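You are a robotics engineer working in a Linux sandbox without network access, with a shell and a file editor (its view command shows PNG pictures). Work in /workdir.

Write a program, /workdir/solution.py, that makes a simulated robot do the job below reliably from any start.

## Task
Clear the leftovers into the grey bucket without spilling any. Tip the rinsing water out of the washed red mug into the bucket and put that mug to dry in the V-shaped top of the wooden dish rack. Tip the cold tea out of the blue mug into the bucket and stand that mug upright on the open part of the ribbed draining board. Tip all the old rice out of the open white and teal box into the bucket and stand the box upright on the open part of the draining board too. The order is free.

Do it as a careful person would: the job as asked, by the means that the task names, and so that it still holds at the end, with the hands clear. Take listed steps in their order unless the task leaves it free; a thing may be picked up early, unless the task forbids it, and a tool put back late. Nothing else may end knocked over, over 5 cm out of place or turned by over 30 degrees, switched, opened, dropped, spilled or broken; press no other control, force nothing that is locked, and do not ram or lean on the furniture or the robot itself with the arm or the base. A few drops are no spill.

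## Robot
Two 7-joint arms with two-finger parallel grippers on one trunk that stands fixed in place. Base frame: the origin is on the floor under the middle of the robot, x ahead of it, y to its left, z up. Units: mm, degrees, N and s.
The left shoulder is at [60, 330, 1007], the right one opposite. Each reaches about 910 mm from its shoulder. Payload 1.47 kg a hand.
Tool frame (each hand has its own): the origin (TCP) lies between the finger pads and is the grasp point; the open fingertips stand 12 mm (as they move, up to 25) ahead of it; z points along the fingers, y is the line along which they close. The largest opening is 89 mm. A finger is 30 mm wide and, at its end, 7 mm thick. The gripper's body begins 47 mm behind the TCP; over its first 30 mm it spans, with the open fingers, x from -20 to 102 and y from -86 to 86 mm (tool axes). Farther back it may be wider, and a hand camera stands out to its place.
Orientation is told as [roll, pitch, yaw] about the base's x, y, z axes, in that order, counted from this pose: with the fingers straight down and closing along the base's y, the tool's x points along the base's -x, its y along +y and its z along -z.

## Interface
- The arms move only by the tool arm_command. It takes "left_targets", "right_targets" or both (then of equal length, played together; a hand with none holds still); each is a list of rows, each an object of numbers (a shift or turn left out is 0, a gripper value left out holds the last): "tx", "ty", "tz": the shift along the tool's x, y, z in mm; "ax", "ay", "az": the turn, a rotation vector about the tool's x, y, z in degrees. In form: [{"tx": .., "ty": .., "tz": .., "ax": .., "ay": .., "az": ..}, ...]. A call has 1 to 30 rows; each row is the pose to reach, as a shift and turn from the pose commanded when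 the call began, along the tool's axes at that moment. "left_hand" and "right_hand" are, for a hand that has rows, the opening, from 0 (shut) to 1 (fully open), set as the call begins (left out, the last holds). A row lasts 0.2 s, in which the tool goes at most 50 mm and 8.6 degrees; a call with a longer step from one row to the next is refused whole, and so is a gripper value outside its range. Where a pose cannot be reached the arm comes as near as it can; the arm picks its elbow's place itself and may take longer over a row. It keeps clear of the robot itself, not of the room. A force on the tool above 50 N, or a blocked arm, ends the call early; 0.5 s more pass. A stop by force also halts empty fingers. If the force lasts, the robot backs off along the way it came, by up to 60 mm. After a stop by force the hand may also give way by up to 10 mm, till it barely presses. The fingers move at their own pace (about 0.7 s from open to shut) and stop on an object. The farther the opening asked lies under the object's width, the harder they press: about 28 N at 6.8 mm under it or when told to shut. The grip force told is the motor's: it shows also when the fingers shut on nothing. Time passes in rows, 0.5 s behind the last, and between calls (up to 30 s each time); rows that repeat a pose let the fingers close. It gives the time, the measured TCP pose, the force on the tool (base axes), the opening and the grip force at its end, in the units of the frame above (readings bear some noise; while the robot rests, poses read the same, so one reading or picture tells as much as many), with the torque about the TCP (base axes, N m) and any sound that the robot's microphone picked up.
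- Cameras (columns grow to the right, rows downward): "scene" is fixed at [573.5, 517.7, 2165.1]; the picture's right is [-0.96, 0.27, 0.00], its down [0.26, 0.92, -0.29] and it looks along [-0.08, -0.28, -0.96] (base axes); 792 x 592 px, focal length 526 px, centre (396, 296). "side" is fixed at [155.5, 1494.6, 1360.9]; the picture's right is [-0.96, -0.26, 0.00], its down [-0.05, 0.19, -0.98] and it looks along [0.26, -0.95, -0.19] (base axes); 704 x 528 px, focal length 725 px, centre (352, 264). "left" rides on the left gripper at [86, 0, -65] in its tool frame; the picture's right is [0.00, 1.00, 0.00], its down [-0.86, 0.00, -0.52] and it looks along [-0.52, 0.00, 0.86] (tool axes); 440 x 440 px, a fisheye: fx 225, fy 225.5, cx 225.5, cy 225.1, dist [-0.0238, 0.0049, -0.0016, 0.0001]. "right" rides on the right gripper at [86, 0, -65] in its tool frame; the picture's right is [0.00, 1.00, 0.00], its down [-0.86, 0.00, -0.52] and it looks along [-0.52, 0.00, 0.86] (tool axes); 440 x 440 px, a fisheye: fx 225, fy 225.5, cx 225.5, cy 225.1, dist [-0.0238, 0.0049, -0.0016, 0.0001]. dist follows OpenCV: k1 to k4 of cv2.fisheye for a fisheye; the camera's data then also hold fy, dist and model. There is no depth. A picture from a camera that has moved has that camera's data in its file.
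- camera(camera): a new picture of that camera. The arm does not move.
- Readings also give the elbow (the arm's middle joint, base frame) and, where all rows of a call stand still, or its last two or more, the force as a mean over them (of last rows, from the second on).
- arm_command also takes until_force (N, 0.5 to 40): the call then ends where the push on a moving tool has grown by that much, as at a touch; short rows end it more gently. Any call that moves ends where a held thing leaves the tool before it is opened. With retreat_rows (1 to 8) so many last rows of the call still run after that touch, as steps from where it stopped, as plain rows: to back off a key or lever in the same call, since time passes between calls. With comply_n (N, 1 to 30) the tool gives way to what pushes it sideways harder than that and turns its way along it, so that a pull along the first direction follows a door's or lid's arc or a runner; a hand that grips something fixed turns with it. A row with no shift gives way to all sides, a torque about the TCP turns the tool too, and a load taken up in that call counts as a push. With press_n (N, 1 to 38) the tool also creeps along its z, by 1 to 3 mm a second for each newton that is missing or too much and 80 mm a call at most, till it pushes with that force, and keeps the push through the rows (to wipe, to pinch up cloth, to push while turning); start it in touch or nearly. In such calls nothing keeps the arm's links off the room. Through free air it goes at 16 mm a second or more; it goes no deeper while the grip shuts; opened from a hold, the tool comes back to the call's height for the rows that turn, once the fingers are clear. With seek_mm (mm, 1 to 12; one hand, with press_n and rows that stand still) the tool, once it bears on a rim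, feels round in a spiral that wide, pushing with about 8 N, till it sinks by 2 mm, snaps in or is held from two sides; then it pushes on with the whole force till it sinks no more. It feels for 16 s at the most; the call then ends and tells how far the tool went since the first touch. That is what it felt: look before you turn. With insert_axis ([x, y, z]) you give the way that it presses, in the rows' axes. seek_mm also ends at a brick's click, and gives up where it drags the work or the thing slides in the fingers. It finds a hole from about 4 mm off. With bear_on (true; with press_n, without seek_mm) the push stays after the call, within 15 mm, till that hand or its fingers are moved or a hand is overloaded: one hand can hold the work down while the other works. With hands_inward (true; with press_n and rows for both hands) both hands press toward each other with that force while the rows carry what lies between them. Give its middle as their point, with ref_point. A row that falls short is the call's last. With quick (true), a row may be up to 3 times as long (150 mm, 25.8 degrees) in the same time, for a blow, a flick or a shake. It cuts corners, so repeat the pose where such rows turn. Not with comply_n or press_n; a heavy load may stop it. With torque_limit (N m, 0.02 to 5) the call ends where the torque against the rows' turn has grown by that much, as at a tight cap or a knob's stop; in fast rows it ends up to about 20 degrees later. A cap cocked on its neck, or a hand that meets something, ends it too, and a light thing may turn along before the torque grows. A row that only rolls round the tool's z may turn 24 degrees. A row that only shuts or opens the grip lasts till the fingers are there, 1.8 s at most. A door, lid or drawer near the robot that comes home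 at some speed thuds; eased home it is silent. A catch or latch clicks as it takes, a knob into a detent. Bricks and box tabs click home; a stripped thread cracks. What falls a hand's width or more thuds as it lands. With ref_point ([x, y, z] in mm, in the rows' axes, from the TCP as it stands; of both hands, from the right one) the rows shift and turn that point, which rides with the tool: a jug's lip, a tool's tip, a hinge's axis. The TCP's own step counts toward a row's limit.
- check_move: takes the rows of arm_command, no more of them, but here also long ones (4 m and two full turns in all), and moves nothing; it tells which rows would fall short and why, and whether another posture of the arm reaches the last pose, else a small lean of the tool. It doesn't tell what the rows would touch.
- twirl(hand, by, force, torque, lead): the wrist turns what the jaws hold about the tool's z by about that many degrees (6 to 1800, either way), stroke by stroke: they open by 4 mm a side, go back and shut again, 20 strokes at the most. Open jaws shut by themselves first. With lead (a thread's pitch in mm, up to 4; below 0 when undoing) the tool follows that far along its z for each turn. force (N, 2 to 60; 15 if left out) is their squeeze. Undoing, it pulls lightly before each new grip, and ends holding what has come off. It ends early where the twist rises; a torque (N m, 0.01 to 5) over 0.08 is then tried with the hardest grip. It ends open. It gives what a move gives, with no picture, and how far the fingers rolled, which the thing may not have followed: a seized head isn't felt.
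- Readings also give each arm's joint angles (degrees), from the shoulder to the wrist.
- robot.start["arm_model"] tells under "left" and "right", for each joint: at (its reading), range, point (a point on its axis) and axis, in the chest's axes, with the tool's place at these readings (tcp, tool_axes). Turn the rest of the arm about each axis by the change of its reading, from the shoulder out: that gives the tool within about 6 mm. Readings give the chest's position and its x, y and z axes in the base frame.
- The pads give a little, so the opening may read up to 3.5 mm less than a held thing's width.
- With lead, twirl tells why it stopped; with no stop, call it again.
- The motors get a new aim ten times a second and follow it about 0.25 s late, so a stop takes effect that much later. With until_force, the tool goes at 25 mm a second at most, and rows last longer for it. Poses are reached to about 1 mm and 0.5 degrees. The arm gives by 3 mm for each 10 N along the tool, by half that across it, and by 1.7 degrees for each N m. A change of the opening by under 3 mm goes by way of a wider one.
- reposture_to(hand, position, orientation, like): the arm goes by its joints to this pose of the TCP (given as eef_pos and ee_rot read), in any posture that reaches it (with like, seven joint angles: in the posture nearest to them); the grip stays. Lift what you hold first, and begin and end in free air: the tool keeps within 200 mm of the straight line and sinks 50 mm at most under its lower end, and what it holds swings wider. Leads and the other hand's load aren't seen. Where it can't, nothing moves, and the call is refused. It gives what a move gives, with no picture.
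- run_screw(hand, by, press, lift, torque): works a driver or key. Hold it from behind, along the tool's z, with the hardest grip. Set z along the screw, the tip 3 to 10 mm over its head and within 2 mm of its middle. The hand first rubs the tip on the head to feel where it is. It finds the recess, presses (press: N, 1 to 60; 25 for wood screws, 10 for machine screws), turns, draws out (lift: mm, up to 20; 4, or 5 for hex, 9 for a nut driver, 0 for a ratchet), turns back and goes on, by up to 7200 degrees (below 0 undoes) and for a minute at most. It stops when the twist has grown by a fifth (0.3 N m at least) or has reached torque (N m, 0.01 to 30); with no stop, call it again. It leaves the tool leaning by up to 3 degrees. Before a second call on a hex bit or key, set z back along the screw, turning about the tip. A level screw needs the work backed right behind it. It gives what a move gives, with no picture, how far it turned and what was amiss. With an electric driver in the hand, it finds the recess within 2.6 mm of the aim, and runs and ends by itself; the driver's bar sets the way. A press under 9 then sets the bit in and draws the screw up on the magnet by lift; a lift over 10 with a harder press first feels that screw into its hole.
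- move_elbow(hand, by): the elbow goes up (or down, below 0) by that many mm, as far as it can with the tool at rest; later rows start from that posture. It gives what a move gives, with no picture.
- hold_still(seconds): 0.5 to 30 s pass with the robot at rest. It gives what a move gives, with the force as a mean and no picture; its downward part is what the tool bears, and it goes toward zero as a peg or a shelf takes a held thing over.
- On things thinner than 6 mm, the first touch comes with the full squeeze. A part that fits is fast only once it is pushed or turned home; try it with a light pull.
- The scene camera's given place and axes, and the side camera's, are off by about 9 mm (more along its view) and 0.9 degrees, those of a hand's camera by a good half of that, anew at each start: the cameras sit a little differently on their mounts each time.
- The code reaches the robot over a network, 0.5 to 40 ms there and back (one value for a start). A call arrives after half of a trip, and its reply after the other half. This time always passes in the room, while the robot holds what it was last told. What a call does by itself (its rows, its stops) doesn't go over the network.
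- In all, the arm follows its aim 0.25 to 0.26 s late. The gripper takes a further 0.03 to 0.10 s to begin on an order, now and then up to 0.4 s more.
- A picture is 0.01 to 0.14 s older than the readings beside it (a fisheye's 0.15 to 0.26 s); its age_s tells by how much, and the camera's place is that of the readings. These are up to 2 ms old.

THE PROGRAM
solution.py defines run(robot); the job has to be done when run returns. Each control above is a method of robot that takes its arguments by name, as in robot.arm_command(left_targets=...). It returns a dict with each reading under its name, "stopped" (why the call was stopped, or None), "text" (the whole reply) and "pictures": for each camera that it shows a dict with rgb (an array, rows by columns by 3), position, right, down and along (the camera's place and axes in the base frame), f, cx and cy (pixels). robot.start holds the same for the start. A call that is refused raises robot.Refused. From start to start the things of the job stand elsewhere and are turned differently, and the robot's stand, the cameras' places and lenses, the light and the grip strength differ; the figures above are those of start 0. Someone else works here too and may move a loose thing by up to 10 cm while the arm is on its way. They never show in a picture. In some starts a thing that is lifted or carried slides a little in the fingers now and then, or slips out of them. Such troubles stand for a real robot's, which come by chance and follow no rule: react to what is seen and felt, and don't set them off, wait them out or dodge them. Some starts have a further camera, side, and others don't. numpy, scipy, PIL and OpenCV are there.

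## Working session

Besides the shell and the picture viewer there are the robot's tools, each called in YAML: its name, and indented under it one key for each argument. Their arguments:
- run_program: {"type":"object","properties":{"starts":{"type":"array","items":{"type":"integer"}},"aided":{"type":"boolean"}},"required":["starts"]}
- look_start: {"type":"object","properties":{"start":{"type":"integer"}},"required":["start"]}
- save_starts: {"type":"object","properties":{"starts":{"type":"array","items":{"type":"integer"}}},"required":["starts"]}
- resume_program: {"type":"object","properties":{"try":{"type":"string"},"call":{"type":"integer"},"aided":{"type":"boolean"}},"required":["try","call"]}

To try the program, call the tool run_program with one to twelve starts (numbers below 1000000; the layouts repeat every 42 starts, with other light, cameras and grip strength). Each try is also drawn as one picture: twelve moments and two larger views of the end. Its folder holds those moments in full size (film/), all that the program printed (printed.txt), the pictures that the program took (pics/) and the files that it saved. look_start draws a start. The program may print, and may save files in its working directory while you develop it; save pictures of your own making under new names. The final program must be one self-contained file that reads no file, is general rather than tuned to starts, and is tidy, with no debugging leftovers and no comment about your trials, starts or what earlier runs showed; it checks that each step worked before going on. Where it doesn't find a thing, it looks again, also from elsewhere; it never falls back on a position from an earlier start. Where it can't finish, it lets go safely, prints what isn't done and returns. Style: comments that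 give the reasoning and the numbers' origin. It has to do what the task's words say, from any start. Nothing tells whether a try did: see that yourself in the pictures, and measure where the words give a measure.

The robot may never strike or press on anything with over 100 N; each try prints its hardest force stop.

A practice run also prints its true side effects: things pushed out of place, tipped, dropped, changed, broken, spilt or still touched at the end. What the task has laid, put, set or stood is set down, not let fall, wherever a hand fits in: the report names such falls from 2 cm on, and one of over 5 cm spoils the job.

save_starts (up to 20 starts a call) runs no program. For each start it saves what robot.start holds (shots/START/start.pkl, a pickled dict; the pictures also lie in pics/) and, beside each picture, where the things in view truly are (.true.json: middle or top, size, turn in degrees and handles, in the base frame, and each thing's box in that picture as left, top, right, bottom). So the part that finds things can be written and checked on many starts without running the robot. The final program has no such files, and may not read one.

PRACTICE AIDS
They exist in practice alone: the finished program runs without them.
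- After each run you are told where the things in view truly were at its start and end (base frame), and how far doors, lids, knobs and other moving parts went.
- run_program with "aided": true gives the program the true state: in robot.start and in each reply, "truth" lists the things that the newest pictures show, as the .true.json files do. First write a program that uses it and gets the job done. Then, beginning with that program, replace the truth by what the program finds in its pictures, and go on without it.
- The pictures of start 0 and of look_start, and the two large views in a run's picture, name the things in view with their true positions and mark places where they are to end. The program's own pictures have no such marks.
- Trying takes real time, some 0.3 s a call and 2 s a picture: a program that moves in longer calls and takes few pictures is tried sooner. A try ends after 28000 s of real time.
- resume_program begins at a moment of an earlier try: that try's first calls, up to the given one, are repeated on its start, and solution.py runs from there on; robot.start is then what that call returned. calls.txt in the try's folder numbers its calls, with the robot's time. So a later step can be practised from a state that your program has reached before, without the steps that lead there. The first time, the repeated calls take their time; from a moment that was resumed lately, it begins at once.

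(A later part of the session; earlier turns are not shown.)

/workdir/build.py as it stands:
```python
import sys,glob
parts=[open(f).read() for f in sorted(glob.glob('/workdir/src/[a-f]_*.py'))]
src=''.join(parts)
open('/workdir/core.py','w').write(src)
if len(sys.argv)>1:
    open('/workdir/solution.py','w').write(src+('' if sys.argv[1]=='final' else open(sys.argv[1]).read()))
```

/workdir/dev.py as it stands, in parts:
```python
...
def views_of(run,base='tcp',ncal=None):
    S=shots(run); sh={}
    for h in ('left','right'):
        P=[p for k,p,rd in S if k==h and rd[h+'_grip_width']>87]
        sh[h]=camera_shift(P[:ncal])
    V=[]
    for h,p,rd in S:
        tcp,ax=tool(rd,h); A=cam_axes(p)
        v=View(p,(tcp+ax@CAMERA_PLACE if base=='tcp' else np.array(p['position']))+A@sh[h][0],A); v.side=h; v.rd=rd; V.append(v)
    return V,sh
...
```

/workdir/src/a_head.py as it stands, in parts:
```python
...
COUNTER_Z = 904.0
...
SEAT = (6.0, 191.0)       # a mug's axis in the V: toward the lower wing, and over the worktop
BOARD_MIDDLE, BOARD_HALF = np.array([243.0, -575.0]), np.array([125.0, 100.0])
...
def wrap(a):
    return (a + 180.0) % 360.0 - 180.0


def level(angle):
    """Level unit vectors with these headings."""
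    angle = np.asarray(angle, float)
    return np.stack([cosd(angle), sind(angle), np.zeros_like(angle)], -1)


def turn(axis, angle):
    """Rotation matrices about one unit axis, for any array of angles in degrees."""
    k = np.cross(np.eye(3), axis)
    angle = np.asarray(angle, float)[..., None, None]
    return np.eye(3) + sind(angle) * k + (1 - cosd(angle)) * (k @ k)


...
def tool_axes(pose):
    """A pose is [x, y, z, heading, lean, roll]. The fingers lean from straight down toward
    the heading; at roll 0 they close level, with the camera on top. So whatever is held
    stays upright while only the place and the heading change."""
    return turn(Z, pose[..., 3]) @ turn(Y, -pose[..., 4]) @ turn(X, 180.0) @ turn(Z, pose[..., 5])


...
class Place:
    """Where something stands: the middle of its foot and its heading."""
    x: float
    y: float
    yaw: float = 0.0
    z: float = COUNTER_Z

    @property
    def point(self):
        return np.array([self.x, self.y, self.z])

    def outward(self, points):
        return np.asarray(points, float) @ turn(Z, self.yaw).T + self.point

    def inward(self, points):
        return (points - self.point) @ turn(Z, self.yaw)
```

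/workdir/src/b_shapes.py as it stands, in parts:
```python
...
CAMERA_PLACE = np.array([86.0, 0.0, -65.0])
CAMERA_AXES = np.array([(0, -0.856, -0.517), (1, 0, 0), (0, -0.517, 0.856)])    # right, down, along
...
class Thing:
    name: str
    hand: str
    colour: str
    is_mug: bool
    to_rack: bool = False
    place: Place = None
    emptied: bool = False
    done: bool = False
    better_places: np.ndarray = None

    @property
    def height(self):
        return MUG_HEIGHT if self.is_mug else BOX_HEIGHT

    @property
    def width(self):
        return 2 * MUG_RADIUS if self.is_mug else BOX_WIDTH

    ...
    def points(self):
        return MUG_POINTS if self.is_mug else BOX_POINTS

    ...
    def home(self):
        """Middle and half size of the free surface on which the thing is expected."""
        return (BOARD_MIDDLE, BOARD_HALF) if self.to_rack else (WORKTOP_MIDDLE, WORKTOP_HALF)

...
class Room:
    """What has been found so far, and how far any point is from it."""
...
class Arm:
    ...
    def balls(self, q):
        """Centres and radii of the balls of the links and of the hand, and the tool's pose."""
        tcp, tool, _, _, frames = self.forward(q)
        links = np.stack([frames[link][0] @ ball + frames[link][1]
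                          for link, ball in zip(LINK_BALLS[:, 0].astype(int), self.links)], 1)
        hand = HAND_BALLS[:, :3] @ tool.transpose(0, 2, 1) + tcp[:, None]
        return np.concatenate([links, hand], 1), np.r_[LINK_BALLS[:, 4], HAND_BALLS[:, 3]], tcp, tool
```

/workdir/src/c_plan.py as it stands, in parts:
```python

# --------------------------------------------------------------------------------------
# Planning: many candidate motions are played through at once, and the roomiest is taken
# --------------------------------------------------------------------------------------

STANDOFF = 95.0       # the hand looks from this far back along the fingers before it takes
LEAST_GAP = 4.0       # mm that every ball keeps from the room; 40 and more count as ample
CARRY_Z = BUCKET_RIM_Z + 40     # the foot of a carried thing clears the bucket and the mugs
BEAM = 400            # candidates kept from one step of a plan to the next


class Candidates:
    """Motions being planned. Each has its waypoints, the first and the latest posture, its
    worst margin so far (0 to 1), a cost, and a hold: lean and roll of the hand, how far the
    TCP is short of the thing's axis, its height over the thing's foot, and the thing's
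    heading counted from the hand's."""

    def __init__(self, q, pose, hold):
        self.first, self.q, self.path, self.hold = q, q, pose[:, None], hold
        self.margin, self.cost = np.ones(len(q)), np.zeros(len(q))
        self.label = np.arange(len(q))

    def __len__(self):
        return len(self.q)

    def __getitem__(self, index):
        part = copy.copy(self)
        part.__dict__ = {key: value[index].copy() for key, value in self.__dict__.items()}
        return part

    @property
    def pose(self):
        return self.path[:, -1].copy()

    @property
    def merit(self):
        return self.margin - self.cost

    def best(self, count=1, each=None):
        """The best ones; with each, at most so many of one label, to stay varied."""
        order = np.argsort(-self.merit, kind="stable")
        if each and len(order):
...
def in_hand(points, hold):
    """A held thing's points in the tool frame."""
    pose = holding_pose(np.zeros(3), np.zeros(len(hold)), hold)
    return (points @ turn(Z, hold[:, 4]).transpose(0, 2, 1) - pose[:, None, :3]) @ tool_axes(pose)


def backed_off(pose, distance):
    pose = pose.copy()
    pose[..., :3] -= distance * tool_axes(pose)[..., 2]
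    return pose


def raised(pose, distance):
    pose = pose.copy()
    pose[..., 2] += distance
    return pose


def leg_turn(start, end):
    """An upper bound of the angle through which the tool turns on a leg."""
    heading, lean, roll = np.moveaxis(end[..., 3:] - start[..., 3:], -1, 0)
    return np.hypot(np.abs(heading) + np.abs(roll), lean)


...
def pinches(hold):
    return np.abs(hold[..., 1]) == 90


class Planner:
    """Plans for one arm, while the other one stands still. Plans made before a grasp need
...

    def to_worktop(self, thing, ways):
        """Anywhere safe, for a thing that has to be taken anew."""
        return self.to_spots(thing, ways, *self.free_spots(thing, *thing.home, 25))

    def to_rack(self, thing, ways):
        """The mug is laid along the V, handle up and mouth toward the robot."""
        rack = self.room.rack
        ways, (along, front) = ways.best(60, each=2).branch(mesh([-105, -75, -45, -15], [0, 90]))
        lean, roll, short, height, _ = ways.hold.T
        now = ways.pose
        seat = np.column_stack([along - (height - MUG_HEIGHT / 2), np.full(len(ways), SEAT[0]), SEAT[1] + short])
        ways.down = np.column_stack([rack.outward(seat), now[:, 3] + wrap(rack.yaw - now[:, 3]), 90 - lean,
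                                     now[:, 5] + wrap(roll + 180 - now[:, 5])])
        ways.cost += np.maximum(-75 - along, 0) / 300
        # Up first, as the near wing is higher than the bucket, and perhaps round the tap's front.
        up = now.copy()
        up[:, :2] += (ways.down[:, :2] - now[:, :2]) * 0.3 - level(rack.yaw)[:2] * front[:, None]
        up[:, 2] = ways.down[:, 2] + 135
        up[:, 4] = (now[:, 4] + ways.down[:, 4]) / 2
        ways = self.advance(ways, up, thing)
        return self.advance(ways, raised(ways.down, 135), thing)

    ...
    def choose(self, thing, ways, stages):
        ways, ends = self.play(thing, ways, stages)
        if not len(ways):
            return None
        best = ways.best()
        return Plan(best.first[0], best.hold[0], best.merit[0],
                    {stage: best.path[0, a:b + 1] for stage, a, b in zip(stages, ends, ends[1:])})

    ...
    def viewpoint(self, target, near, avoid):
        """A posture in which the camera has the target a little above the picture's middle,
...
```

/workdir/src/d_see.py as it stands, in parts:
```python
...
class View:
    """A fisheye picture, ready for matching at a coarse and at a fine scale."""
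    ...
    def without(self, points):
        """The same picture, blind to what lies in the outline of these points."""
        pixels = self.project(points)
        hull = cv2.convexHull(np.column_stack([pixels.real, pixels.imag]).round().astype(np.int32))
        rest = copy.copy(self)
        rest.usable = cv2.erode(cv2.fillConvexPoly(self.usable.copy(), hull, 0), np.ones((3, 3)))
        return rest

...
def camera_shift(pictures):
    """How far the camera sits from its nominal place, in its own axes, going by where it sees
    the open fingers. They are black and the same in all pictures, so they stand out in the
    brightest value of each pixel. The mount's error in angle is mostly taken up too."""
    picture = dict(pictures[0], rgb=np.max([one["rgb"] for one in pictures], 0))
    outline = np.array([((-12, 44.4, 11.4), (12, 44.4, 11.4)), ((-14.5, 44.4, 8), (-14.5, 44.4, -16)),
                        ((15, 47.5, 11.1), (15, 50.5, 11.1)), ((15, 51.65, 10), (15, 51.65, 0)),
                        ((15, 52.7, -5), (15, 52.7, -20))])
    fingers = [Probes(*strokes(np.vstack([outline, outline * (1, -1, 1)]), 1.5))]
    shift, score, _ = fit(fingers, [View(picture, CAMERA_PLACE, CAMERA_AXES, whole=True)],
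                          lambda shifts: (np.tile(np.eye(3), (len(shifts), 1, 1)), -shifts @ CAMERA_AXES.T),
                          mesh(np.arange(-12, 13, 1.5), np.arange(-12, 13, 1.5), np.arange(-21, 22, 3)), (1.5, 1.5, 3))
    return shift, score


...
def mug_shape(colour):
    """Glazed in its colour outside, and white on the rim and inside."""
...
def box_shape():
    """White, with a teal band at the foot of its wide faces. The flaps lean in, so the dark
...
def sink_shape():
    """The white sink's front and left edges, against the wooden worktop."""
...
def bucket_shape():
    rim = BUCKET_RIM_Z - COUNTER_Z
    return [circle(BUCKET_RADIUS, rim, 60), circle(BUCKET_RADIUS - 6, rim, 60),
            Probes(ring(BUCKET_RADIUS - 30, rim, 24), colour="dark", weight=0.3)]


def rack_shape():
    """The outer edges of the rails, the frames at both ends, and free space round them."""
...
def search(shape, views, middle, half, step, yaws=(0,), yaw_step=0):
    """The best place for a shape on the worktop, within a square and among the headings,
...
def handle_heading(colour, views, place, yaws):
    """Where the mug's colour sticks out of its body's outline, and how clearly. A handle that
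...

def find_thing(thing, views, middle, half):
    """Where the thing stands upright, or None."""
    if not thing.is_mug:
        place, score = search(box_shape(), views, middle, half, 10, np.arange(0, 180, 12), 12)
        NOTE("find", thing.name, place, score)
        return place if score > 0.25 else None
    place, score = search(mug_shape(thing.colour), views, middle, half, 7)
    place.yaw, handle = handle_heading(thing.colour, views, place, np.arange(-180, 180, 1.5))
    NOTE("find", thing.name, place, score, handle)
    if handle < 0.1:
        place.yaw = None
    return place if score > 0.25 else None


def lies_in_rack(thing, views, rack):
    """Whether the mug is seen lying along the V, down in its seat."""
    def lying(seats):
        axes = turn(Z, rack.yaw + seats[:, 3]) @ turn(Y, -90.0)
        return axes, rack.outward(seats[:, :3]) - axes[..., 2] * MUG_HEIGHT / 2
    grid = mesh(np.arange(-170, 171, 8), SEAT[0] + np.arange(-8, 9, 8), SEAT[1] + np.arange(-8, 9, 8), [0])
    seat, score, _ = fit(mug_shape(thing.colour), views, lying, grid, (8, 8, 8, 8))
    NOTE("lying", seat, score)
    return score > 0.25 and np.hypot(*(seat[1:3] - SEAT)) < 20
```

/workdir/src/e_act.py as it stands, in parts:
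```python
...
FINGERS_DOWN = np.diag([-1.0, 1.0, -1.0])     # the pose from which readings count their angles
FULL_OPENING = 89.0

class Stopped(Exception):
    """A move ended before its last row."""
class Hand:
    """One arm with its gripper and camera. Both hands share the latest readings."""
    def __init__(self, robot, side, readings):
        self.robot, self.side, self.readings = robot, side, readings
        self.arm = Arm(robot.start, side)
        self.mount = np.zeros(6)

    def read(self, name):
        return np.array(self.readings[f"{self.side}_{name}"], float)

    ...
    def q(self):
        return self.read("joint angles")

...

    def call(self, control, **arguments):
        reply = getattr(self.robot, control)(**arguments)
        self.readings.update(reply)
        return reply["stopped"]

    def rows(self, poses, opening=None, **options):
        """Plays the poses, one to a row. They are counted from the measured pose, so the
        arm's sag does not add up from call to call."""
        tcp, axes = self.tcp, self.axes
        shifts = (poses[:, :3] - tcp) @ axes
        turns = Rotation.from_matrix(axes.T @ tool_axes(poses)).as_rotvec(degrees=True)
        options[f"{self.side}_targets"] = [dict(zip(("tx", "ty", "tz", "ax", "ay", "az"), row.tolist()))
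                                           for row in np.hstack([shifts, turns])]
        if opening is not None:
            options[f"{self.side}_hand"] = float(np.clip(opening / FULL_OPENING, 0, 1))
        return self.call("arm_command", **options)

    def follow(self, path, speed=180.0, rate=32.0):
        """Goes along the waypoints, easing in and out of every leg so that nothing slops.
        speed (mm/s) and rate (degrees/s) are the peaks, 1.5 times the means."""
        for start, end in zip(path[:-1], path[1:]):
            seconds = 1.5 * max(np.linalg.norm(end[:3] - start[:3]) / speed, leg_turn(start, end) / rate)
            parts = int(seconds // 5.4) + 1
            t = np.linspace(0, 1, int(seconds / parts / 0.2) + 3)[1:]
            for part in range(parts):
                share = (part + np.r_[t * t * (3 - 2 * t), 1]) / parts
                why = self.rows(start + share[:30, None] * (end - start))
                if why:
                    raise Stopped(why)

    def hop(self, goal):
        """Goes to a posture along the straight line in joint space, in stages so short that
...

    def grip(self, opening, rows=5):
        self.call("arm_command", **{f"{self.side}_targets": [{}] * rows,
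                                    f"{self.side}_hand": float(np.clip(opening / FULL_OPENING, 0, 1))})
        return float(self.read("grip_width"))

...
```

```bash
cd /workdir && python3 - <<'E'
s=open('src/d_see.py').read()
a=s.index('def find_thing('); b=s.index('def lies_in_rack')
s=s[:a]+'''def find_thing(thing, views, middle, half):
    """Where the thing stands upright, or None."""
    if thing.is_mug:
        place, score = search(mug_shape(thing.colour), views, middle, half, 7)
        place.yaw, handle = handle_heading(thing.colour, views, place, np.arange(-180, 180, 1.5))
        NOTE("find", thing.name, place, score, handle)
        if handle < 0.1:
            # A hidden handle is where it was, unless the mug has been moved.
            if thing.place is None or place.apart(thing.place) > 10:
                return None
            place.yaw = thing.place.yaw
    else:
        place, score = search(box_shape(), views, middle, half, 10, np.arange(0, 180, 12), 12)
        NOTE("find", thing.name, place, score)
        if thing.place is not None:
            place.yaw = thing.place.yaw + wrap(2 * (place.yaw - thing.place.yaw)) / 2
    return place if score > 0.25 else None


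def find_sink(views):
    """Its front left corner lies before the robot's left shoulder."""
    place, score = search(sink_shape(), views, (300, 410), 160, 12, np.arange(-8, 9, 2), 2)
    NOTE("sink", place, score)
    return place if score > 0.45 else None


def find_bucket(views, middle, half):
    place, score = search(bucket_shape(), views, middle, half, 7)
    NOTE("bucket", place, score)
    return place if score > 0.2 else None


def find_rack(views, middle, half):
    place, score = search(rack_shape(), views, middle, half, 10, np.arange(-30, 31, 3), 3)
    NOTE("rack", place, score)
    return place if score > 0.35 else None


'''+s[b:]
s=s.replace('''    return shift, score
''','''    NOTE("shift", shift, score)
    return shift if score > 0.4 else np.zeros(3)
''')
open('src/d_see.py','w').write(s)

s=open('src/a_head.py').read()
s+='''
    def apart(self, other):
        return np.hypot(self.x - other.x, self.y - other.y)
'''
open('src/a_head.py','w').write(s)

s=open('src/c_plan.py').read()
a=s.index('    def to_worktop'); b=s.index('    def to_rack')
s=s[:a]+s[b:]
s=s.replace('''def leg_turn(''','''def carried_along(path, old, new):
    """Waypoints that were planned for something at one place, for it at another."""
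    return np.column_stack([new.outward(old.inward(path[:, :3])), path[:, 3] + wrap(new.yaw - old.yaw), path[:, 4:]])


def leg_turn(''')
open('src/c_plan.py','w').write(s)

s=open('src/e_act.py').read()
s=s.replace('''        self.mount = np.zeros(6)
''','''        self.camera_shift = np.zeros(3)
        self.trail = []       # the waypoints that it has gone through since it last hopped
''')
s=s.replace('''    def call(self''','''    @property
    def pose(self):
        """The measured pose, with its angles counted on from those of the last waypoint."""
        last, axes = self.trail[-1], self.axes
        lean = np.degrees(np.arccos(np.clip(-axes[2, 2], -1, 1)))
        heading = np.degrees(np.arctan2(axes[1, 2], axes[0, 2]))
        if lean < 5:
            heading, lean = last[3], last[4]
        rest = tool_axes(np.r_[0, 0, 0, heading, lean, 0]).T @ axes
        angles = np.array([heading, lean, np.degrees(np.arctan2(rest[1, 0], rest[0, 0]))])
        return np.r_[self.tcp, last[3:] + wrap(angles - last[3:])]

    def call(self''')
a=s.index('    def follow'); b=s.index('    def hop')
s=s[:a]+'''    def follow(self, waypoints, speed=170.0, rate=32.0, **options):
        """Goes through the waypoints, easing in and out of every leg so that nothing slops.
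        speed (mm/s) and rate (degrees/s) are the peaks, 1.5 times the means."""
        for end in waypoints:
            start = self.trail[-1]
            seconds = 1.5 * max(np.linalg.norm(end[:3] - start[:3]) / speed, leg_turn(start, end) / rate)
            parts = int(seconds // 5.4) + 1
            t = np.linspace(0, 1, int(seconds / parts / 0.2) + 3)[1:]
            for part in range(parts):
                share = (part + np.r_[t * t * (3 - 2 * t), 1]) / parts
                why = self.rows(start + share[:30, None] * (end - start), **options)
                if why or np.linalg.norm(self.tcp - start[:3] - share[-1] * (end - start)[:3]) > 12:
                    self.trail.append(self.pose)
                    raise Stopped(why or "the arm has left its path")
            self.trail.append(end)

'''+s[b:]
a=s.index('    def grip'); 
s=s[:a]+'''    def grip(self, opening):
        """Five rows give the fingers time for their whole stroke."""
        self.call("arm_command", **{f"{self.side}_targets": [{}] * 5,
                                    f"{self.side}_hand": min(opening / FULL_OPENING, 1.0)})

    def touch_down(self, pose):
        """Lowers the load till it stands. It may have slid in the fingers, so the search
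        begins 30 mm over the planned height; 3 N are well above the noise of the force."""
        self.follow([raised(pose, 30)], speed=100)
        for _ in range(2):
            why = self.rows(np.array([raised(self.trail[-1], -1.5 * row) for row in range(1, 23)]), until_force=3.0)
            self.trail.append(np.r_[self.tcp, pose[3:]])
            if why:
                return
        raise Stopped("there is nothing to set it on")

    def look(self):
        """A picture is up to 0.26 s old, so the arm rests first."""
        self.call("hold_still", seconds=0.6)
        picture = self.robot.camera(camera=self.side)["pictures"][self.side]
        axes = self.axes @ CAMERA_AXES
        return View(picture, self.tcp + self.axes @ CAMERA_PLACE + axes @ self.camera_shift, axes)
'''
s=s.replace('''    def rows(self, poses, opening=None, **options):''','''    def rows(self, poses, **options):''')
s=s.replace('''        if opening is not None:
            options[f"{self.side}_hand"] = float(np.clip(opening / FULL_OPENING, 0, 1))
''','')
open('src/e_act.py','w').write(s)

open('src/f_job.py','w').write('''

# --------------------------------------------------------------------------------------
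# The job
# --------------------------------------------------------------------------------------

# Postures in which the hands stay 300 mm over the worktop and between them see all of it.
# They rest close to their shoulders, out of each other's way.
REST = {"left": np.array([-35, -55, 0, 119, 0, 101, 0.0]), "right": np.array([10, -55, 0, 119, 0, 101, 0.0])}
SURVEY = [("left", (-45, -41, 0, 110, 0, 77, 0)), ("right", (38, -28, 0, 102, 0, 80, 0)),
          ("right", (22, -13, 0, 89, 0, 86, 0)), ("right", (8, -49, 0, 125, 0, 56, 0)), ("right", REST["right"]),
          ("left", (25, -41, 0, 110, 0, 84, 0)), ("left", (-10, -28, 0, 102, 0, 74, 0)), ("left", REST["left"])]
MOST_TRIES = 9        # for each thing; a regrasp, or finding it moved, takes one


class Job:
    def __init__(self, robot):
        readings = dict(robot.start)
        self.robot = robot
        self.hands = {side: Hand(robot, side, readings) for side in ("left", "right")}
        self.room = Room([Thing("red mug", "right", "red", is_mug=True, to_rack=True),
                          Thing("blue mug", "left", "blue", is_mug=True),
                          Thing("rice box", "left", "teal", is_mug=False)])

    def other(self, hand):
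        return self.hands["left" if hand.side == "right" else "right"]

    def planner(self, hand, least_margin=0.0):
        other = self.other(hand)
        centres, radii = other.arm.balls(other.q[None])[:2]
        return Planner(hand.arm, self.room, (centres[0], radii), least_margin)

    def go(self, hand, posture):
        if np.abs(hand.q - posture).max() < 5:
            return hand.hop(posture)
        route = self.planner(hand).route(hand.q, posture)
        if route is None:
            raise Stopped("the arm has no free way")
        for via in route:
            hand.hop(via)

    def rest(self, hand):
        if np.abs(hand.q - REST[hand.side]).max() > 10:
            self.go(hand, REST[hand.side])

    def survey(self):
        """Finds the sink, the bucket and the rack, which all planning needs, and then the
        things. If one of the three is missed, the round is made again a little aside."""
        room, views = self.room, {"left": [], "right": []}
        for aside in (0, 8, -8):
            for side, posture in SURVEY:
                self.hands[side].hop(np.add(posture, (aside, 0, 0, 0, 0, aside / 2, 0)))
                views[side].append(self.hands[side].look())
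            for side, hand in self.hands.items():
                change = camera_shift([view.picture for view in views[side]]) - hand.camera_shift
                hand.camera_shift += change
                for view in views[side]:
                    view.eye = view.eye + view.axes @ change
            every = views["left"] + views["right"]
            room.sink = find_sink(every)
            if room.sink:
                room.bucket = find_bucket(every, room.sink.outward(BASIN_MIDDLE), 110)
                room.rack = find_rack(views["right"], room.sink.outward(RACK_MIDDLE), 130)
            if room.sink and room.bucket and room.rack:
                for thing in room.things:
                    thing.place = find_thing(thing, views[thing.hand], room.sink.outward([*thing.home[0], 0]), 250)
                return True
        return False

    def seek(self, hand, target, find):
        """Looks down on the target from one place after another, till find gives something."""
        views = []
        for _ in range(3):
            posture = self.planner(hand, 0.3).viewpoint(target, hand.q, [view.eye for view in views])
            if posture is None:
                break
            self.go(hand, posture)
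            views.append(hand.look())
            found = find(views)
            if found:
                return found
        return None

    def locate(self, thing, near=None):
        """Looks for a thing where it should be, and then on all the surfaces it may be on."""
        homes = [self.room.sink.outward([*middle, 0]) for middle in (thing.home[0], BOARD_MIDDLE)]
        place = None
        for spot in ([] if near is None else [near]) + homes[:1 if thing.to_rack else 2]:
            place = place or self.seek(self.hands[thing.hand], np.r_[spot[:2], COUNTER_Z + thing.height],
                                       lambda views: find_thing(thing, views, spot, 220))
        thing.place = place

    def plan(self, things):
        """The first of the things that can be done in one hold, else one that can be set down
        for a better hold. Narrow plans are taken only if there are no others."""
        for least_margin in (0.12, 0.0):
            for way in (Planner.direct, Planner.regrasp):
                for thing in things:
                    hand = self.hands[thing.hand]
                    plan = way(self.planner(hand, least_margin), thing, hand.q)
                    if plan:
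                        return thing, plan
        return things[0], None

    def holds(self, thing, plan):
        """By the opening; the pads give by up to 3.5 mm."""
        width = self.hands[thing.hand].read("grip_width")
        return 1.2 < width < 14 if pinches(plan.hold) else thing.width - 9 < width < thing.width + 5

    def take(self, thing, plan):
        """Takes the thing if it is still where it was seen; someone may have moved it."""
        hand, planned = self.hands[thing.hand], thing.place
        self.go(hand, plan.posture)
        hand.trail = [plan.stages["take"][0]]
        seen = find_thing(thing, [hand.look()], planned.point, 130)
        if seen is None or seen.apart(planned) > 12 or abs(wrap(seen.yaw - planned.yaw)) > (12 if thing.is_mug else 5):
            print(f"The {thing.name} is not where it was.")
            thing.place = seen or planned
            self.locate(thing, thing.place.point)
            return False
        thing.place = seen
        if thing.is_mug:
            # A mug is round, so the hand need not follow a small turn.
            plan.hold[4] += wrap(seen.yaw - planned.yaw)
            seen = Place(seen.x, seen.y, planned.yaw)
        for stage in list(plan.stages)[:2]:
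            plan.stages[stage] = carried_along(plan.stages[stage], planned, seen)
        standoff, grasp = plan.stages.pop("take")
        if pinches(plan.hold):
            hand.grip(PINCH_OPENING)
        hand.follow([standoff], speed=60)
        hand.follow([grasp], speed=40, until_force=6.0)
        hand.grip(0)
        if not self.holds(thing, plan):
            raise Stopped("the fingers have not closed on it")
        return True

    def replan(self, thing, plan, stages):
        """New waypoints for what is left to do, from where the hand is."""
        hand = self.hands[thing.hand]
        ways = Candidates(hand.q[None], hand.trail[-1][None], plan.hold[None])
        new = self.planner(hand).choose(thing, ways, stages)
        if new is None:
            raise Stopped("there is no way on in this hold")
        plan.stages = new.stages

    def look_past(self, thing, plan):
        """A view of what the held thing leaves free."""
        hand = self.hands[thing.hand]
        return hand.look().without(in_hand(thing.points * 1.15, plan.hold[None])[0] @ hand.axes.T + hand.tcp)

    def carry(self, thing, plan):
        """Plays the stages. The bucket and the rack are loose, so they are looked at again
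        when the hand is over them."""
        hand, room = self.hands[thing.hand], self.room
        while True:
            stages = tuple(plan.stages)
            stage, path = stages[0], plan.stages.pop(stages[0])
            if stage in ("stand", "lay"):
                return self.set_down(thing, plan, path[1])
            hand.follow(path[1:], speed=100 if stage in ("lift", "hoist") else 170, rate=20 if stage == "tip" else 32)
            NOTE("stage", stage)
            if stage == "tip":
                hand.call("hold_still", seconds=3.0)
            if not self.holds(thing, plan):
                raise Stopped("it has slipped out")
            if stage == "tip":
                thing.emptied = True
            if stage == "to_bucket":
                bucket = find_bucket([self.look_past(thing, plan)], room.bucket.point, 110)
                if bucket and bucket.apart(room.bucket) > 15:
                    room.bucket = bucket
                    self.replan(thing, plan, stages)
            if stage == "to_rack":
                rack = find_rack([self.look_past(thing, plan)], room.rack.point, 110)
                if rack and (rack.apart(room.rack) > 15 or abs(rack.yaw - room.rack.yaw) > 4):
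                    room.rack = rack
                    self.replan(thing, plan, stages)

    def set_down(self, thing, plan, pose):
        """Sets the thing down, lets go and draws the hand back along its fingers."""
        hand = self.hands[thing.hand]
        hand.touch_down(pose)
        NOTE("down", hand.tcp - pose[:3])
        if abs(wrap(pose[5] - plan.hold[1])) > 90:
            # In the V the fingers open only as far as they must, and clear of the slats.
            thing.place = None
            hand.follow([raised(hand.trail[-1], 3)])
            hand.grip(thing.width + 6)
        else:
            foot = pose[:3] + level(pose[3]) * plan.hold[2]
            thing.place = Place(foot[0], foot[1], pose[3] + plan.hold[4])
            hand.grip(PINCH_OPENING if pinches(plan.hold) else FULL_OPENING)
        hand.follow([backed_off(hand.trail[-1], STANDOFF)], speed=70)
        hand.grip(FULL_OPENING)

    def give_up(self, thing, plan):
        """After a stop. What is still held goes back the way it came, which is known to be free."""
        hand = self.hands[thing.hand]
        last = hand.tcp
        if len(hand.trail) > 3 and self.holds(thing, plan):
            grasp = hand.trail[2]
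            hand.follow(hand.trail[-2:2:-1])
            self.set_down(thing, plan, grasp)
            last = thing.place.point
        elif hand.trail:
            hand.grip(PINCH_OPENING if pinches(plan.hold) else FULL_OPENING)
            hand.follow([backed_off(hand.pose, STANDOFF)], speed=70)
            hand.grip(FULL_OPENING)
        self.locate(thing, last)

    def inspect(self, thing):
        """Sees whether the thing is where it is to end."""
        hand, room = self.hands[thing.hand], self.room
        if thing.to_rack and thing.place is None:
            seat = room.rack.outward([-60, *SEAT])
            thing.done = thing.emptied and bool(self.seek(hand, seat, lambda views: lies_in_rack(thing, views, room.rack)))
            return
        self.locate(thing, thing.place.point)
        if thing.place and thing.emptied and not thing.to_rack:
            foot = room.sink.inward(thing.place.outward(thing.points[thing.points[:, 2] == 0]))
            thing.done = bool((np.abs(foot[:, :2] - BOARD_MIDDLE) < BOARD_HALF + 6).all())

    def attempt(self, things):
        hand = self.hands[things[0].hand]
        self.rest(self.other(hand))
        for thing in things:
            if thing.place is None:
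                thing.tries += 1
                self.locate(thing)
        things = [thing for thing in things if thing.place]
        if not things:
            return
        thing, plan = self.plan(things)
        thing.tries += 1
        if plan is None:
            print(f"No way to take the {thing.name} was found.")
            thing.tries += 2
            return self.locate(thing, thing.place.point)
        NOTE("plan", thing.name, plan.hold, plan.merit, list(plan.stages))
        hand.trail = []
        try:
            if self.take(thing, plan):
                self.carry(thing, plan)
            else:
                return
        except (Stopped, self.robot.Refused) as why:
            print(f"Stopped with the {thing.name}: {why}")
            return self.give_up(thing, plan)
        self.inspect(thing)

    def work(self):
        """The red mug goes first, as it stands on the board that the others need."""
        for side in ("right", "left"):
            while things := [thing for thing in self.room.things
                             if thing.hand == side and not thing.done and thing.tries < MOST_TRIES]:
                try:
                    self.attempt(things)
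                except (Stopped, self.robot.Refused) as why:
                    print(f"Stopped: {why}")
                    things[0].tries += 1
            self.rest(self.hands[side])


def run(robot):
    job = Job(robot)
    try:
        if job.survey():
            job.work()
        else:
            print("The sink, the bucket or the rack was not found.")
    except (Stopped, robot.Refused) as why:
        print(f"Stopped: {why}")
    for thing in job.room.things:
        print(f"The {thing.name} is " + ("emptied and in its place." if thing.done else
                                         "emptied but not in its place." if thing.emptied else "not emptied."))
''')
s=open('src/b_shapes.py').read()
s=s.replace('''    done: bool = False
''','''    done: bool = False
    tries: int = 0
''')
open('src/b_shapes.py','w').write(s)
s=open('src/a_head.py').read()
s=s.replace('''
NOTE =''','''BASIN_MIDDLE, RACK_MIDDLE = (265.0, -265.0, 0.0), (310.0, -850.0, 0.0)

NOTE =''',1)
open('src/a_head.py','w').write(s)
s=open('src/e_act.py').read()
s=s.replace('FULL_OPENING = 89.0','FULL_OPENING, PINCH_OPENING = 89.0, 32.0')
open('src/e_act.py','w').write(s)
E
cat > devrun.py <<'E'

import pickle,traceback
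np.set_printoptions(precision=1,suppress=True,linewidth=220)
class Logged:
    def __init__(s,robot): s._r=robot; s.start=robot.start; s.Refused=robot.Refused; s.log=[('start',None,robot.start)]; s.T={}; s.rd=dict(robot.start); s.see(robot.start)
    def see(s,o):
        for t in o.get('truth',[]):
            n=t['name']; c=np.array(t.get('centre',t.get('top',[0,0,0])))
            if n=='mug':
                known=[k for k in ('red','blue') if k in s.T]
                near=min(known,key=lambda k:np.linalg.norm(s.T[k][0]-c)) if known else None
                n=near if len(known)==2 else ('red' if c[1]<100 else 'blue')
            elif n not in('fragrant rice box','bucket','dish rack') or (n=='dish rack' and 'top' not in t): continue
            if n in s.T:
                c0,y0,t0=s.T[n]; held=any(s.rd[h+'_grip_force']>5 and np.linalg.norm(np.array(s.rd[h+'_eef_pos'])-c)<130 for h in('left','right'))
                if not held and (np.linalg.norm(c-c0)>3 or abs(wrap(t.get('yaw',0)-y0))>4): print('  [moved]',len(s.log)-1,n,c0,y0,t0,'->',c,t.get('yaw'),t.get('tilt'),'L',s.rd['left_eef_pos'],'R',s.rd['right_eef_pos'])
            s.T[n]=(c,t.get('yaw',0),t.get('tilt'))
    def __getattr__(s,n):
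        def f(**k):
            try: o=getattr(s._r,n)(**k)
            except s._r.Refused as e: print('REFUSED',n,e); raise
            s.log.append((n,k,o)); s.rd.update(o); s.see(o)
            if o.get('stopped') and 'as much as was asked' not in o['stopped']: print('  [stopped]',len(s.log)-1,n,o['stopped'])
            for l in o.get('text','').split('\n'):
                if 'sound' in l.lower() or 'heard' in l.lower() or 'microphone' in l.lower(): print('  [sound]',len(s.log)-1,l)
            return o
        return f
_run=run
def run(robot):
    global NOTE
    robot=Logged(robot)
    def NOTE(*a):
        print(len(robot.log)-1,f"t{robot.rd['time_s']:.0f}",*[f'({x.x:.1f},{x.y:.1f},{x.yaw:.1f})' if isinstance(x,Place) else f'{x:.2f}' if isinstance(x,(float,np.floating)) else x for x in a],*([robot.rd['left_grip_width'],robot.rd['right_grip_width']] if a[0] in('stage','down') else []))
    try: _run(robot)
    except Exception: traceback.print_exc(); print(traceback.format_exc())
    finally: pickle.dump(robot.log,open('log.pkl','wb'))
E
sed -i "s/A@sh\[h\]\[0\]/A@sh[h]/" dev.py; python3 build.py devrun.py && python3 -c "import solution"
```

```text
(no output)
```

run_program:
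  starts: [1,2,3]
  aided: true

```text
start 1: the program ran to its end; ended at 303 s after 130 calls; force stops 0; side effects: none; picture: runs/010_start1/film.png
truly, at the start (base frame, mm): mug middle [502.0, -247.0, 952.0], turned 104.0 degrees; bucket middle [497.0, 91.0, 869.0], turned -90.0 degrees; dish rack top [571.0, -511.0, 1056.0], turned -90.0 degrees; mug middle [265.0, 417.0, 951.0], turned -164.0 degrees; draining board top [495.0, -215.0, 905.0], turned -90.0 degrees; fragrant rice box middle [484.0, 487.0, 989.0], turned 34.0 degrees; bucket handle middle [364.0, 91.0, 975.0], turned to 93.0 degrees (shut 93.0, open -93.0); tap spout middle [664.0, -60.0, 1160.0], turned to -0.0 degrees (shut 0.0, open 40.0)
truly, at the end (base frame, mm): mug middle [494.0, -512.0, 1110.0], turned -89.0 degrees; bucket middle [497.0, 91.0, 869.0], turned -90.0 degrees; dish rack top [571.0, -511.0, 1056.0], turned -90.0 degrees; mug middle [582.0, -228.0, 952.0], turned 13.0 degrees; fragrant rice box middle [439.0, -197.0, 989.0], turned -90.0 degrees; teaspoon middle [400.0, 635.0, 911.0], turned 5.0 degrees; cup shelf middle [579.0, -368.0, 965.0], turned to -0.0 degrees (shut 85.0, open 0.0); dish rack wing middle [576.0, -501.0, 1040.0], turned to -0.0 degrees (shut 72.0, open 0.0); soap dispenser pump middle [540.0, 680.0, 1062.0], slid to -0.0 (shut 0.0, open 13.0); dish rack middle [571.0, -519.0, 1049.0], turned -90.0 degrees
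truly, parts that move: bucket handle turns from 93 (shut) to -93 (open) degrees: 93 at the start, 93 to 93 on the way, 93 at the end; tap spout turns from 0 (shut) to 40 (open) degrees: -0 at the start, -0 to -0 on the way, -0 at the end; soap dispenser pump slides from 0 (shut) to 13 (open) mm: -0 at the start, -0 to -0 on the way, -0 at the end; pepper mill head turns from 0 (shut) to 360 (open) degrees: -0 at the start, -0 to -0 on the way, -0 at the end; tap lever turns from 0 (shut) to 30 (open) degrees: 0 at the start, 0 to 0 on the way, 0 at the end; tap heat collar turns from 0 (shut) to 70 (open) degrees: 0 at the start, 0 to 0 on the way, 0 at the end; cup shelf turns from 85 (shut) to 0 (open) degrees: -0 at the start, -0 to -0 on the way, -0 at the end; dish rack wing turns from 72 (shut) to 0 (open) degrees: -0 at the start, -0 to -0 on the way, -0 at the end
258.2, -294.9, 1219.2]
  [moved] 122 red [ 582. -228.  952.] 13.0 1 -> [ 494. -512. 1110.] -89.0 89 L [438.2, -87.2, 1089.3] R [258.2, -294.9, 1219.2]
  [moved] 122 red [ 494. -512. 1110.] -89.0 89 -> [ 582. -228.  952.] 13.0 1 L [438.2, -87.2, 1089.3] R [258.2, -294.9, 1219.2]
  [moved] 123 red [ 582. -228.  952.] 13.0 1 -> [ 494. -512. 1110.] -89.0 89 L [394.2, -44.5, 1165.1] R [258.2, -294.8, 1219.3]
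  [moved] 123 red [ 494. -512. 1110.] -89.0 89 -> [ 582. -228.  952.] 13.0 1 L [394.2, -44.5, 1165.1] R [258.2, -294.8, 1219.3]
  [moved] 124 red [ 582. -228.  952.] 13.0 1 -> [ 494. -512. 1110.] -89.0 89 L [394.4, -44.5, 1165.4] R [258.2, -294.9, 1219.2]
  [moved] 124 red [ 494. -512. 1110.] -89.0 89 -> [ 582. -228.  952.] 13.0 1 L [394.4, -44.5, 1165.4] R [258.2, -294.9, 1219.2]
  [moved] 125 red [ 582. -228.  952.] 13.0 1 -> [ 494. -512. 1110.] -89.0 89 L [394.4, -44.5, 1165.4] R [258.2, -294.9, 1219.2]
  [moved] 125 red [ 494. -512. 1110.] -89.0 89 -> [ 582. -228.  952.] 13.0 1 L [394.4, -44.5, 1165.4] R [258.2, -294.9, 1219.2]
125 t294 find rice box (439.2,-197.4,90.0) 0.53
  [moved] 126 red [ 582. -228.  952.] 13.0 1 -> [ 494. -512. 1110.] -89.0 89 L [466.6, 119.2, 1190.0] R [258.3, -294.7, 1219.2]
  [moved] 126 red [ 494. -512. 1110.] -89.0 89 -> [ 582. -228.  952.] 13.0 1 L [466.6, 119.2, 1190.0] R [258.3, -294.7, 1219.2]
  [moved] 127 red [ 582. -228.  952.] 13.0 1 -> [ 494. -512. 1110.] -89.0 89 L [458.4, 276.2, 1210.8] R [258.2, -294.8, 1219.3]
  [moved] 127 red [ 494. -512. 1110.] -89.0 89 -> [ 582. -228.  952.] 13.0 1 L [458.4, 276.2, 1210.8] R [258.2, -294.8, 1219.3]
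  [moved] 128 red [ 582. -228.  952.] 13.0 1 -> [ 494. -512. 1110.] -89.0 89 L [391.4, 389.8, 1222.1] R [258.2, -294.7, 1219.3]
  [moved] 128 red [ 494. -512. 1110.] -89.0 89 -> [ 582. -228.  952.] 13.0 1 L [391.4, 389.8, 1222.1] R [258.2, -294.7, 1219.3]
  [moved] 129 red [ 582. -228.  952.] 13.0 1 -> [ 494. -512. 1110.] -89.0 89 L [302.8, 443.2, 1225.3] R [258.3, -295.0, 1219.2]
  [moved] 129 red [ 494. -512. 1110.] -89.0 89 -> [ 582. -228.  952.] 13.0 1 L [302.8, 443.2, 1225.3] R [258.3, -295.0, 1219.2]
  [moved] 130 red [ 582. -228.  952.] 13.0 1 -> [ 494. -512. 1110.] -89.0 89 L [225.3, 444.8, 1218.8] R [258.2, -295.0, 1219.3]
  [moved] 130 red [ 494. -512. 1110.] -89.0 89 -> [ 582. -228.  952.] 13.0 1 L [225.3, 444.8, 1218.8] R [258.2, -295.0, 1219.3]
The red mug is emptied and in its place.
The blue mug is emptied and in its place.
The rice box is emptied and in its place.

start 2: the program ran to its end; ended at 375 s after 162 calls; force stops 0; side effects: none; picture: runs/010_start2/film.png
truly, at the start (base frame, mm): mug middle [574.0, -190.0, 952.0], turned -9.0 degrees; bucket middle [582.0, 99.0, 869.0], turned 175.0 degrees; dish rack top [620.0, -485.0, 1056.0], turned -97.0 degrees; mug middle [410.0, 511.0, 951.0], turned 27.0 degrees; draining board top [545.0, -215.0, 905.0], turned -90.0 degrees; fragrant rice box middle [547.0, 463.0, 989.0], turned -82.0 degrees; bucket handle middle [595.0, 231.0, 975.0], turned to 93.0 degrees (shut 93.0, open -93.0); tap spout middle [714.0, -60.0, 1160.0], turned to -0.0 degrees (shut 0.0, open 40.0)
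truly, at the end (base frame, mm): mug middle [606.0, -478.0, 1112.0], turned 76.0 degrees; bucket middle [582.0, 99.0, 869.0], turned 175.0 degrees; dish rack top [620.0, -485.0, 1056.0], turned -97.0 degrees; mug middle [624.0, -213.0, 952.0], turned -38.0 degrees; draining board top [545.0, -215.0, 905.0], turned -90.0 degrees; fragrant rice box middle [498.0, -169.0, 989.0], turned 165.0 degrees; teaspoon middle [450.0, 635.0, 911.0], turned 5.0 degrees; dish rack middle [619.0, -493.0, 1049.0], turned -97.0 degrees; dish rack wing middle [626.0, -476.0, 1040.0], turned to -0.0 degrees (shut 72.0, open 0.0)
truly, parts that move: bucket handle turns from 93 (shut) to -93 (open) degrees: 93 at the start, 93 to 93 on the way, 93 at the end; tap spout turns from 0 (shut) to 40 (open) degrees: -0 at the start, -0 to -0 on the way, -0 at the end; soap dispenser pump slides from 0 (shut) to 13 (open) mm: -0 at the start, -0 to -0 on the way, -0 at the end; tap lever turns from 0 (shut) to 30 (open) degrees: 0 at the start, 0 to 0 on the way, 0 at the end; cup shelf turns from 85 (shut) to 0 (open) degrees: -0 at the start, -0 to -0 on the way, -0 at the end; tap heat collar turns from 0 (shut) to 70 (open) degrees: 0 at the start, 0 to 0 on the way, 0 at the end; dish rack wing turns from 72 (shut) to 0 (open) degrees: -0 at the start, -0 to -0 on the way, -0 at the end; pepper mill head turns from 0 (shut) to 360 (open) degrees: -0 at the start, -0 to -0 on the way, -0 at the end
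[258.3, -294.8, 1219.1]
  [moved] 154 red [ 624. -213.  952.] -38.0 1 -> [ 606. -478. 1112.] 76.0 89 L [319.5, -86.6, 1130.7] R [258.4, -294.8, 1219.1]
  [moved] 154 red [ 606. -478. 1112.] 76.0 89 -> [ 624. -213.  952.] -38.0 1 L [319.5, -86.6, 1130.7] R [258.4, -294.8, 1219.1]
  [moved] 155 red [ 624. -213.  952.] -38.0 1 -> [ 606. -478. 1112.] 76.0 89 L [356.9, -92.4, 1166.0] R [258.4, -294.9, 1219.1]
  [moved] 155 red [ 606. -478. 1112.] 76.0 89 -> [ 624. -213.  952.] -38.0 1 L [356.9, -92.4, 1166.0] R [258.4, -294.9, 1219.1]
  [moved] 156 red [ 624. -213.  952.] -38.0 1 -> [ 606. -478. 1112.] 76.0 89 L [356.6, -92.4, 1165.6] R [258.3, -295.0, 1219.1]
  [moved] 156 red [ 606. -478. 1112.] 76.0 89 -> [ 624. -213.  952.] -38.0 1 L [356.6, -92.4, 1165.6] R [258.3, -295.0, 1219.1]
  [moved] 157 red [ 624. -213.  952.] -38.0 1 -> [ 606. -478. 1112.] 76.0 89 L [356.6, -92.4, 1165.6] R [258.3, -295.0, 1219.1]
  [moved] 157 red [ 606. -478. 1112.] 76.0 89 -> [ 624. -213.  952.] -38.0 1 L [356.6, -92.4, 1165.6] R [258.3, -295.0, 1219.1]
157 t366 find rice box (498.7,-170.5,164.2) 0.52
  [moved] 158 red [ 624. -213.  952.] -38.0 1 -> [ 606. -478. 1112.] 76.0 89 L [466.3, 99.3, 1179.9] R [258.5, -294.8, 1219.1]
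  [moved] 158 red [ 606. -478. 1112.] 76.0 89 -> [ 624. -213.  952.] -38.0 1 L [466.3, 99.3, 1179.9] R [258.5, -294.8, 1219.1]
  [moved] 159 red [ 624. -213.  952.] -38.0 1 -> [ 606. -478. 1112.] 76.0 89 L [464.9, 284.0, 1190.9] R [258.5, -294.8, 1219.1]
  [moved] 159 red [ 606. -478. 1112.] 76.0 89 -> [ 624. -213.  952.] -38.0 1 L [464.9, 284.0, 1190.9] R [258.5, -294.8, 1219.1]
  [moved] 160 red [ 624. -213.  952.] -38.0 1 -> [ 606. -478. 1112.] 76.0 89 L [389.2, 409.4, 1202.1] R [258.5, -294.8, 1219.1]
  [moved] 160 red [ 606. -478. 1112.] 76.0 89 -> [ 624. -213.  952.] -38.0 1 L [389.2, 409.4, 1202.1] R [258.5, -294.8, 1219.1]
  [moved] 161 red [ 624. -213.  952.] -38.0 1 -> [ 606. -478. 1112.] 76.0 89 L [293.9, 457.4, 1211.5] R [258.4, -294.8, 1219.1]
  [moved] 161 red [ 606. -478. 1112.] 76.0 89 -> [ 624. -213.  952.] -38.0 1 L [293.9, 457.4, 1211.5] R [258.4, -294.8, 1219.1]
  [moved] 162 red [ 624. -213.  952.] -38.0 1 -> [ 606. -478. 1112.] 76.0 89 L [224.6, 445.0, 1219.3] R [258.3, -295.0, 1219.1]
  [moved] 162 red [ 606. -478. 1112.] 76.0 89 -> [ 624. -213.  952.] -38.0 1 L [224.6, 445.0, 1219.3] R [258.3, -295.0, 1219.1]
The red mug is emptied and in its place.
The blue mug is emptied and in its place.
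The rice box is emptied and in its place.

start 3: the program ran to its end; ended at 393 s after 170 calls; force stops 0; side effects: none; picture: runs/010_start3/film.png
truly, at the start (base frame, mm): mug middle [558.0, -230.0, 952.0], turned -65.0 degrees; bucket middle [497.0, 91.0, 869.0], turned -90.0 degrees; dish rack top [571.0, -511.0, 1056.0], turned -90.0 degrees; mug middle [500.0, 412.0, 951.0], turned -88.0 degrees; draining board top [495.0, -215.0, 905.0], turned -90.0 degrees; fragrant rice box middle [404.0, 485.0, 989.0], turned -108.0 degrees; bucket handle middle [364.0, 91.0, 975.0], turned to 93.0 degrees (shut 93.0, open -93.0); tap spout middle [664.0, -60.0, 1160.0], turned to -0.0 degrees (shut 0.0, open 40.0); small whisk middle [651.0, 432.0, 1004.0], turned -69.0 degrees
truly, at the end (base frame, mm): mug middle [494.0, -506.0, 1111.0], turned -23.0 degrees; bucket middle [497.0, 91.0, 869.0], turned -90.0 degrees; dish rack top [571.0, -511.0, 1056.0], turned -90.0 degrees; mug middle [550.0, -225.0, 952.0], turned 151.0 degrees; draining board top [495.0, -215.0, 905.0], turned -90.0 degrees; fragrant rice box middle [437.0, -195.0, 989.0], turned 75.0 degrees; teaspoon middle [400.0, 635.0, 911.0], turned 5.0 degrees; cup shelf middle [579.0, -368.0, 965.0], turned to -0.0 degrees (shut 85.0, open 0.0); dish rack wing middle [576.0, -501.0, 1040.0], turned to -0.0 degrees (shut 72.0, open 0.0); soap dispenser pump middle [540.0, 680.0, 1062.0], slid to -0.0 (shut 0.0, open 13.0); dish rack middle [571.0, -519.0, 1049.0], turned -90.0 degrees
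truly, parts that move: bucket handle turns from 93 (shut) to -93 (open) degrees: 93 at the start, 93 to 93 on the way, 93 at the end; tap spout turns from 0 (shut) to 40 (open) degrees: -0 at the start, -0 to -0 on the way, -0 at the end; soap dispenser pump slides from 0 (shut) to 13 (open) mm: -0 at the start, -0 to -0 on the way, -0 at the end; pepper mill head turns from 0 (shut) to 360 (open) degrees: -0 at the start, -0 to -0 on the way, -0 at the end; tap lever turns from 0 (shut) to 30 (open) degrees: 0 at the start, 0 to 0 on the way, 0 at the end; tap heat collar turns from 0 (shut) to 70 (open) degrees: 0 at the start, 0 to 0 on the way, 0 at the end; cup shelf turns from 85 (shut) to 0 (open) degrees: -0 at the start, -0 to -0 on the way, -0 at the end; dish rack wing turns from 72 (shut) to 0 (open) degrees: -0 at the start, -0 to -0 on the way, -0 at the end
9.5]
  [moved] 162 red [ 550. -225.  952.] 151.0 1 -> [ 494. -506. 1111.] -23.0 89 L [466.6, -91.2, 1094.9] R [257.8, -295.3, 1219.5]
  [moved] 162 red [ 494. -506. 1111.] -23.0 89 -> [ 550. -225.  952.] 151.0 1 L [466.6, -91.2, 1094.9] R [257.8, -295.3, 1219.5]
  [moved] 163 red [ 550. -225.  952.] 151.0 1 -> [ 494. -506. 1111.] -23.0 89 L [449.4, -38.4, 1165.5] R [257.8, -295.2, 1219.5]
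  [moved] 163 red [ 494. -506. 1111.] -23.0 89 -> [ 550. -225.  952.] 151.0 1 L [449.4, -38.4, 1165.5] R [257.8, -295.2, 1219.5]
  [moved] 164 red [ 550. -225.  952.] 151.0 1 -> [ 494. -506. 1111.] -23.0 89 L [449.2, -38.6, 1165.9] R [257.7, -295.3, 1219.5]
  [moved] 164 red [ 494. -506. 1111.] -23.0 89 -> [ 550. -225.  952.] 151.0 1 L [449.2, -38.6, 1165.9] R [257.7, -295.3, 1219.5]
  [moved] 165 red [ 550. -225.  952.] 151.0 1 -> [ 494. -506. 1111.] -23.0 89 L [449.2, -38.6, 1165.9] R [257.7, -295.3, 1219.5]
  [moved] 165 red [ 494. -506. 1111.] -23.0 89 -> [ 550. -225.  952.] 151.0 1 L [449.2, -38.6, 1165.9] R [257.7, -295.3, 1219.5]
165 t385 find rice box (437.2,-199.7,75.0) 0.56
  [moved] 166 red [ 550. -225.  952.] 151.0 1 -> [ 494. -506. 1111.] -23.0 89 L [481.1, 122.1, 1207.3] R [257.8, -295.1, 1219.5]
  [moved] 166 red [ 494. -506. 1111.] -23.0 89 -> [ 550. -225.  952.] 151.0 1 L [481.1, 122.1, 1207.3] R [257.8, -295.1, 1219.5]
  [moved] 167 red [ 550. -225.  952.] 151.0 1 -> [ 494. -506. 1111.] -23.0 89 L [452.4, 263.1, 1235.4] R [257.9, -295.2, 1219.5]
  [moved] 167 red [ 494. -506. 1111.] -23.0 89 -> [ 550. -225.  952.] 151.0 1 L [452.4, 263.1, 1235.4] R [257.9, -295.2, 1219.5]
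  [moved] 168 red [ 550. -225.  952.] 151.0 1 -> [ 494. -506. 1111.] -23.0 89 L [384.2, 366.6, 1244.5] R [257.9, -295.3, 1219.5]
  [moved] 168 red [ 494. -506. 1111.] -23.0 89 -> [ 550. -225.  952.] 151.0 1 L [384.2, 366.6, 1244.5] R [257.9, -295.3, 1219.5]
  [moved] 169 red [ 550. -225.  952.] 151.0 1 -> [ 494. -506. 1111.] -23.0 89 L [302.2, 424.4, 1238.6] R [257.8, -295.4, 1219.5]
  [moved] 169 red [ 494. -506. 1111.] -23.0 89 -> [ 550. -225.  952.] 151.0 1 L [302.2, 424.4, 1238.6] R [257.8, -295.4, 1219.5]
  [moved] 170 red [ 550. -225.  952.] 151.0 1 -> [ 494. -506. 1111.] -23.0 89 L [224.6, 445.7, 1219.3] R [257.8, -295.5, 1219.5]
  [moved] 170 red [ 494. -506. 1111.] -23.0 89 -> [ 550. -225.  952.] 151.0 1 L [224.6, 445.7, 1219.3] R [257.8, -295.5, 1219.5]
The red mug is emptied and in its place.
The blue mug is emptied and in its place.
The rice box is emptied and in its place.
```

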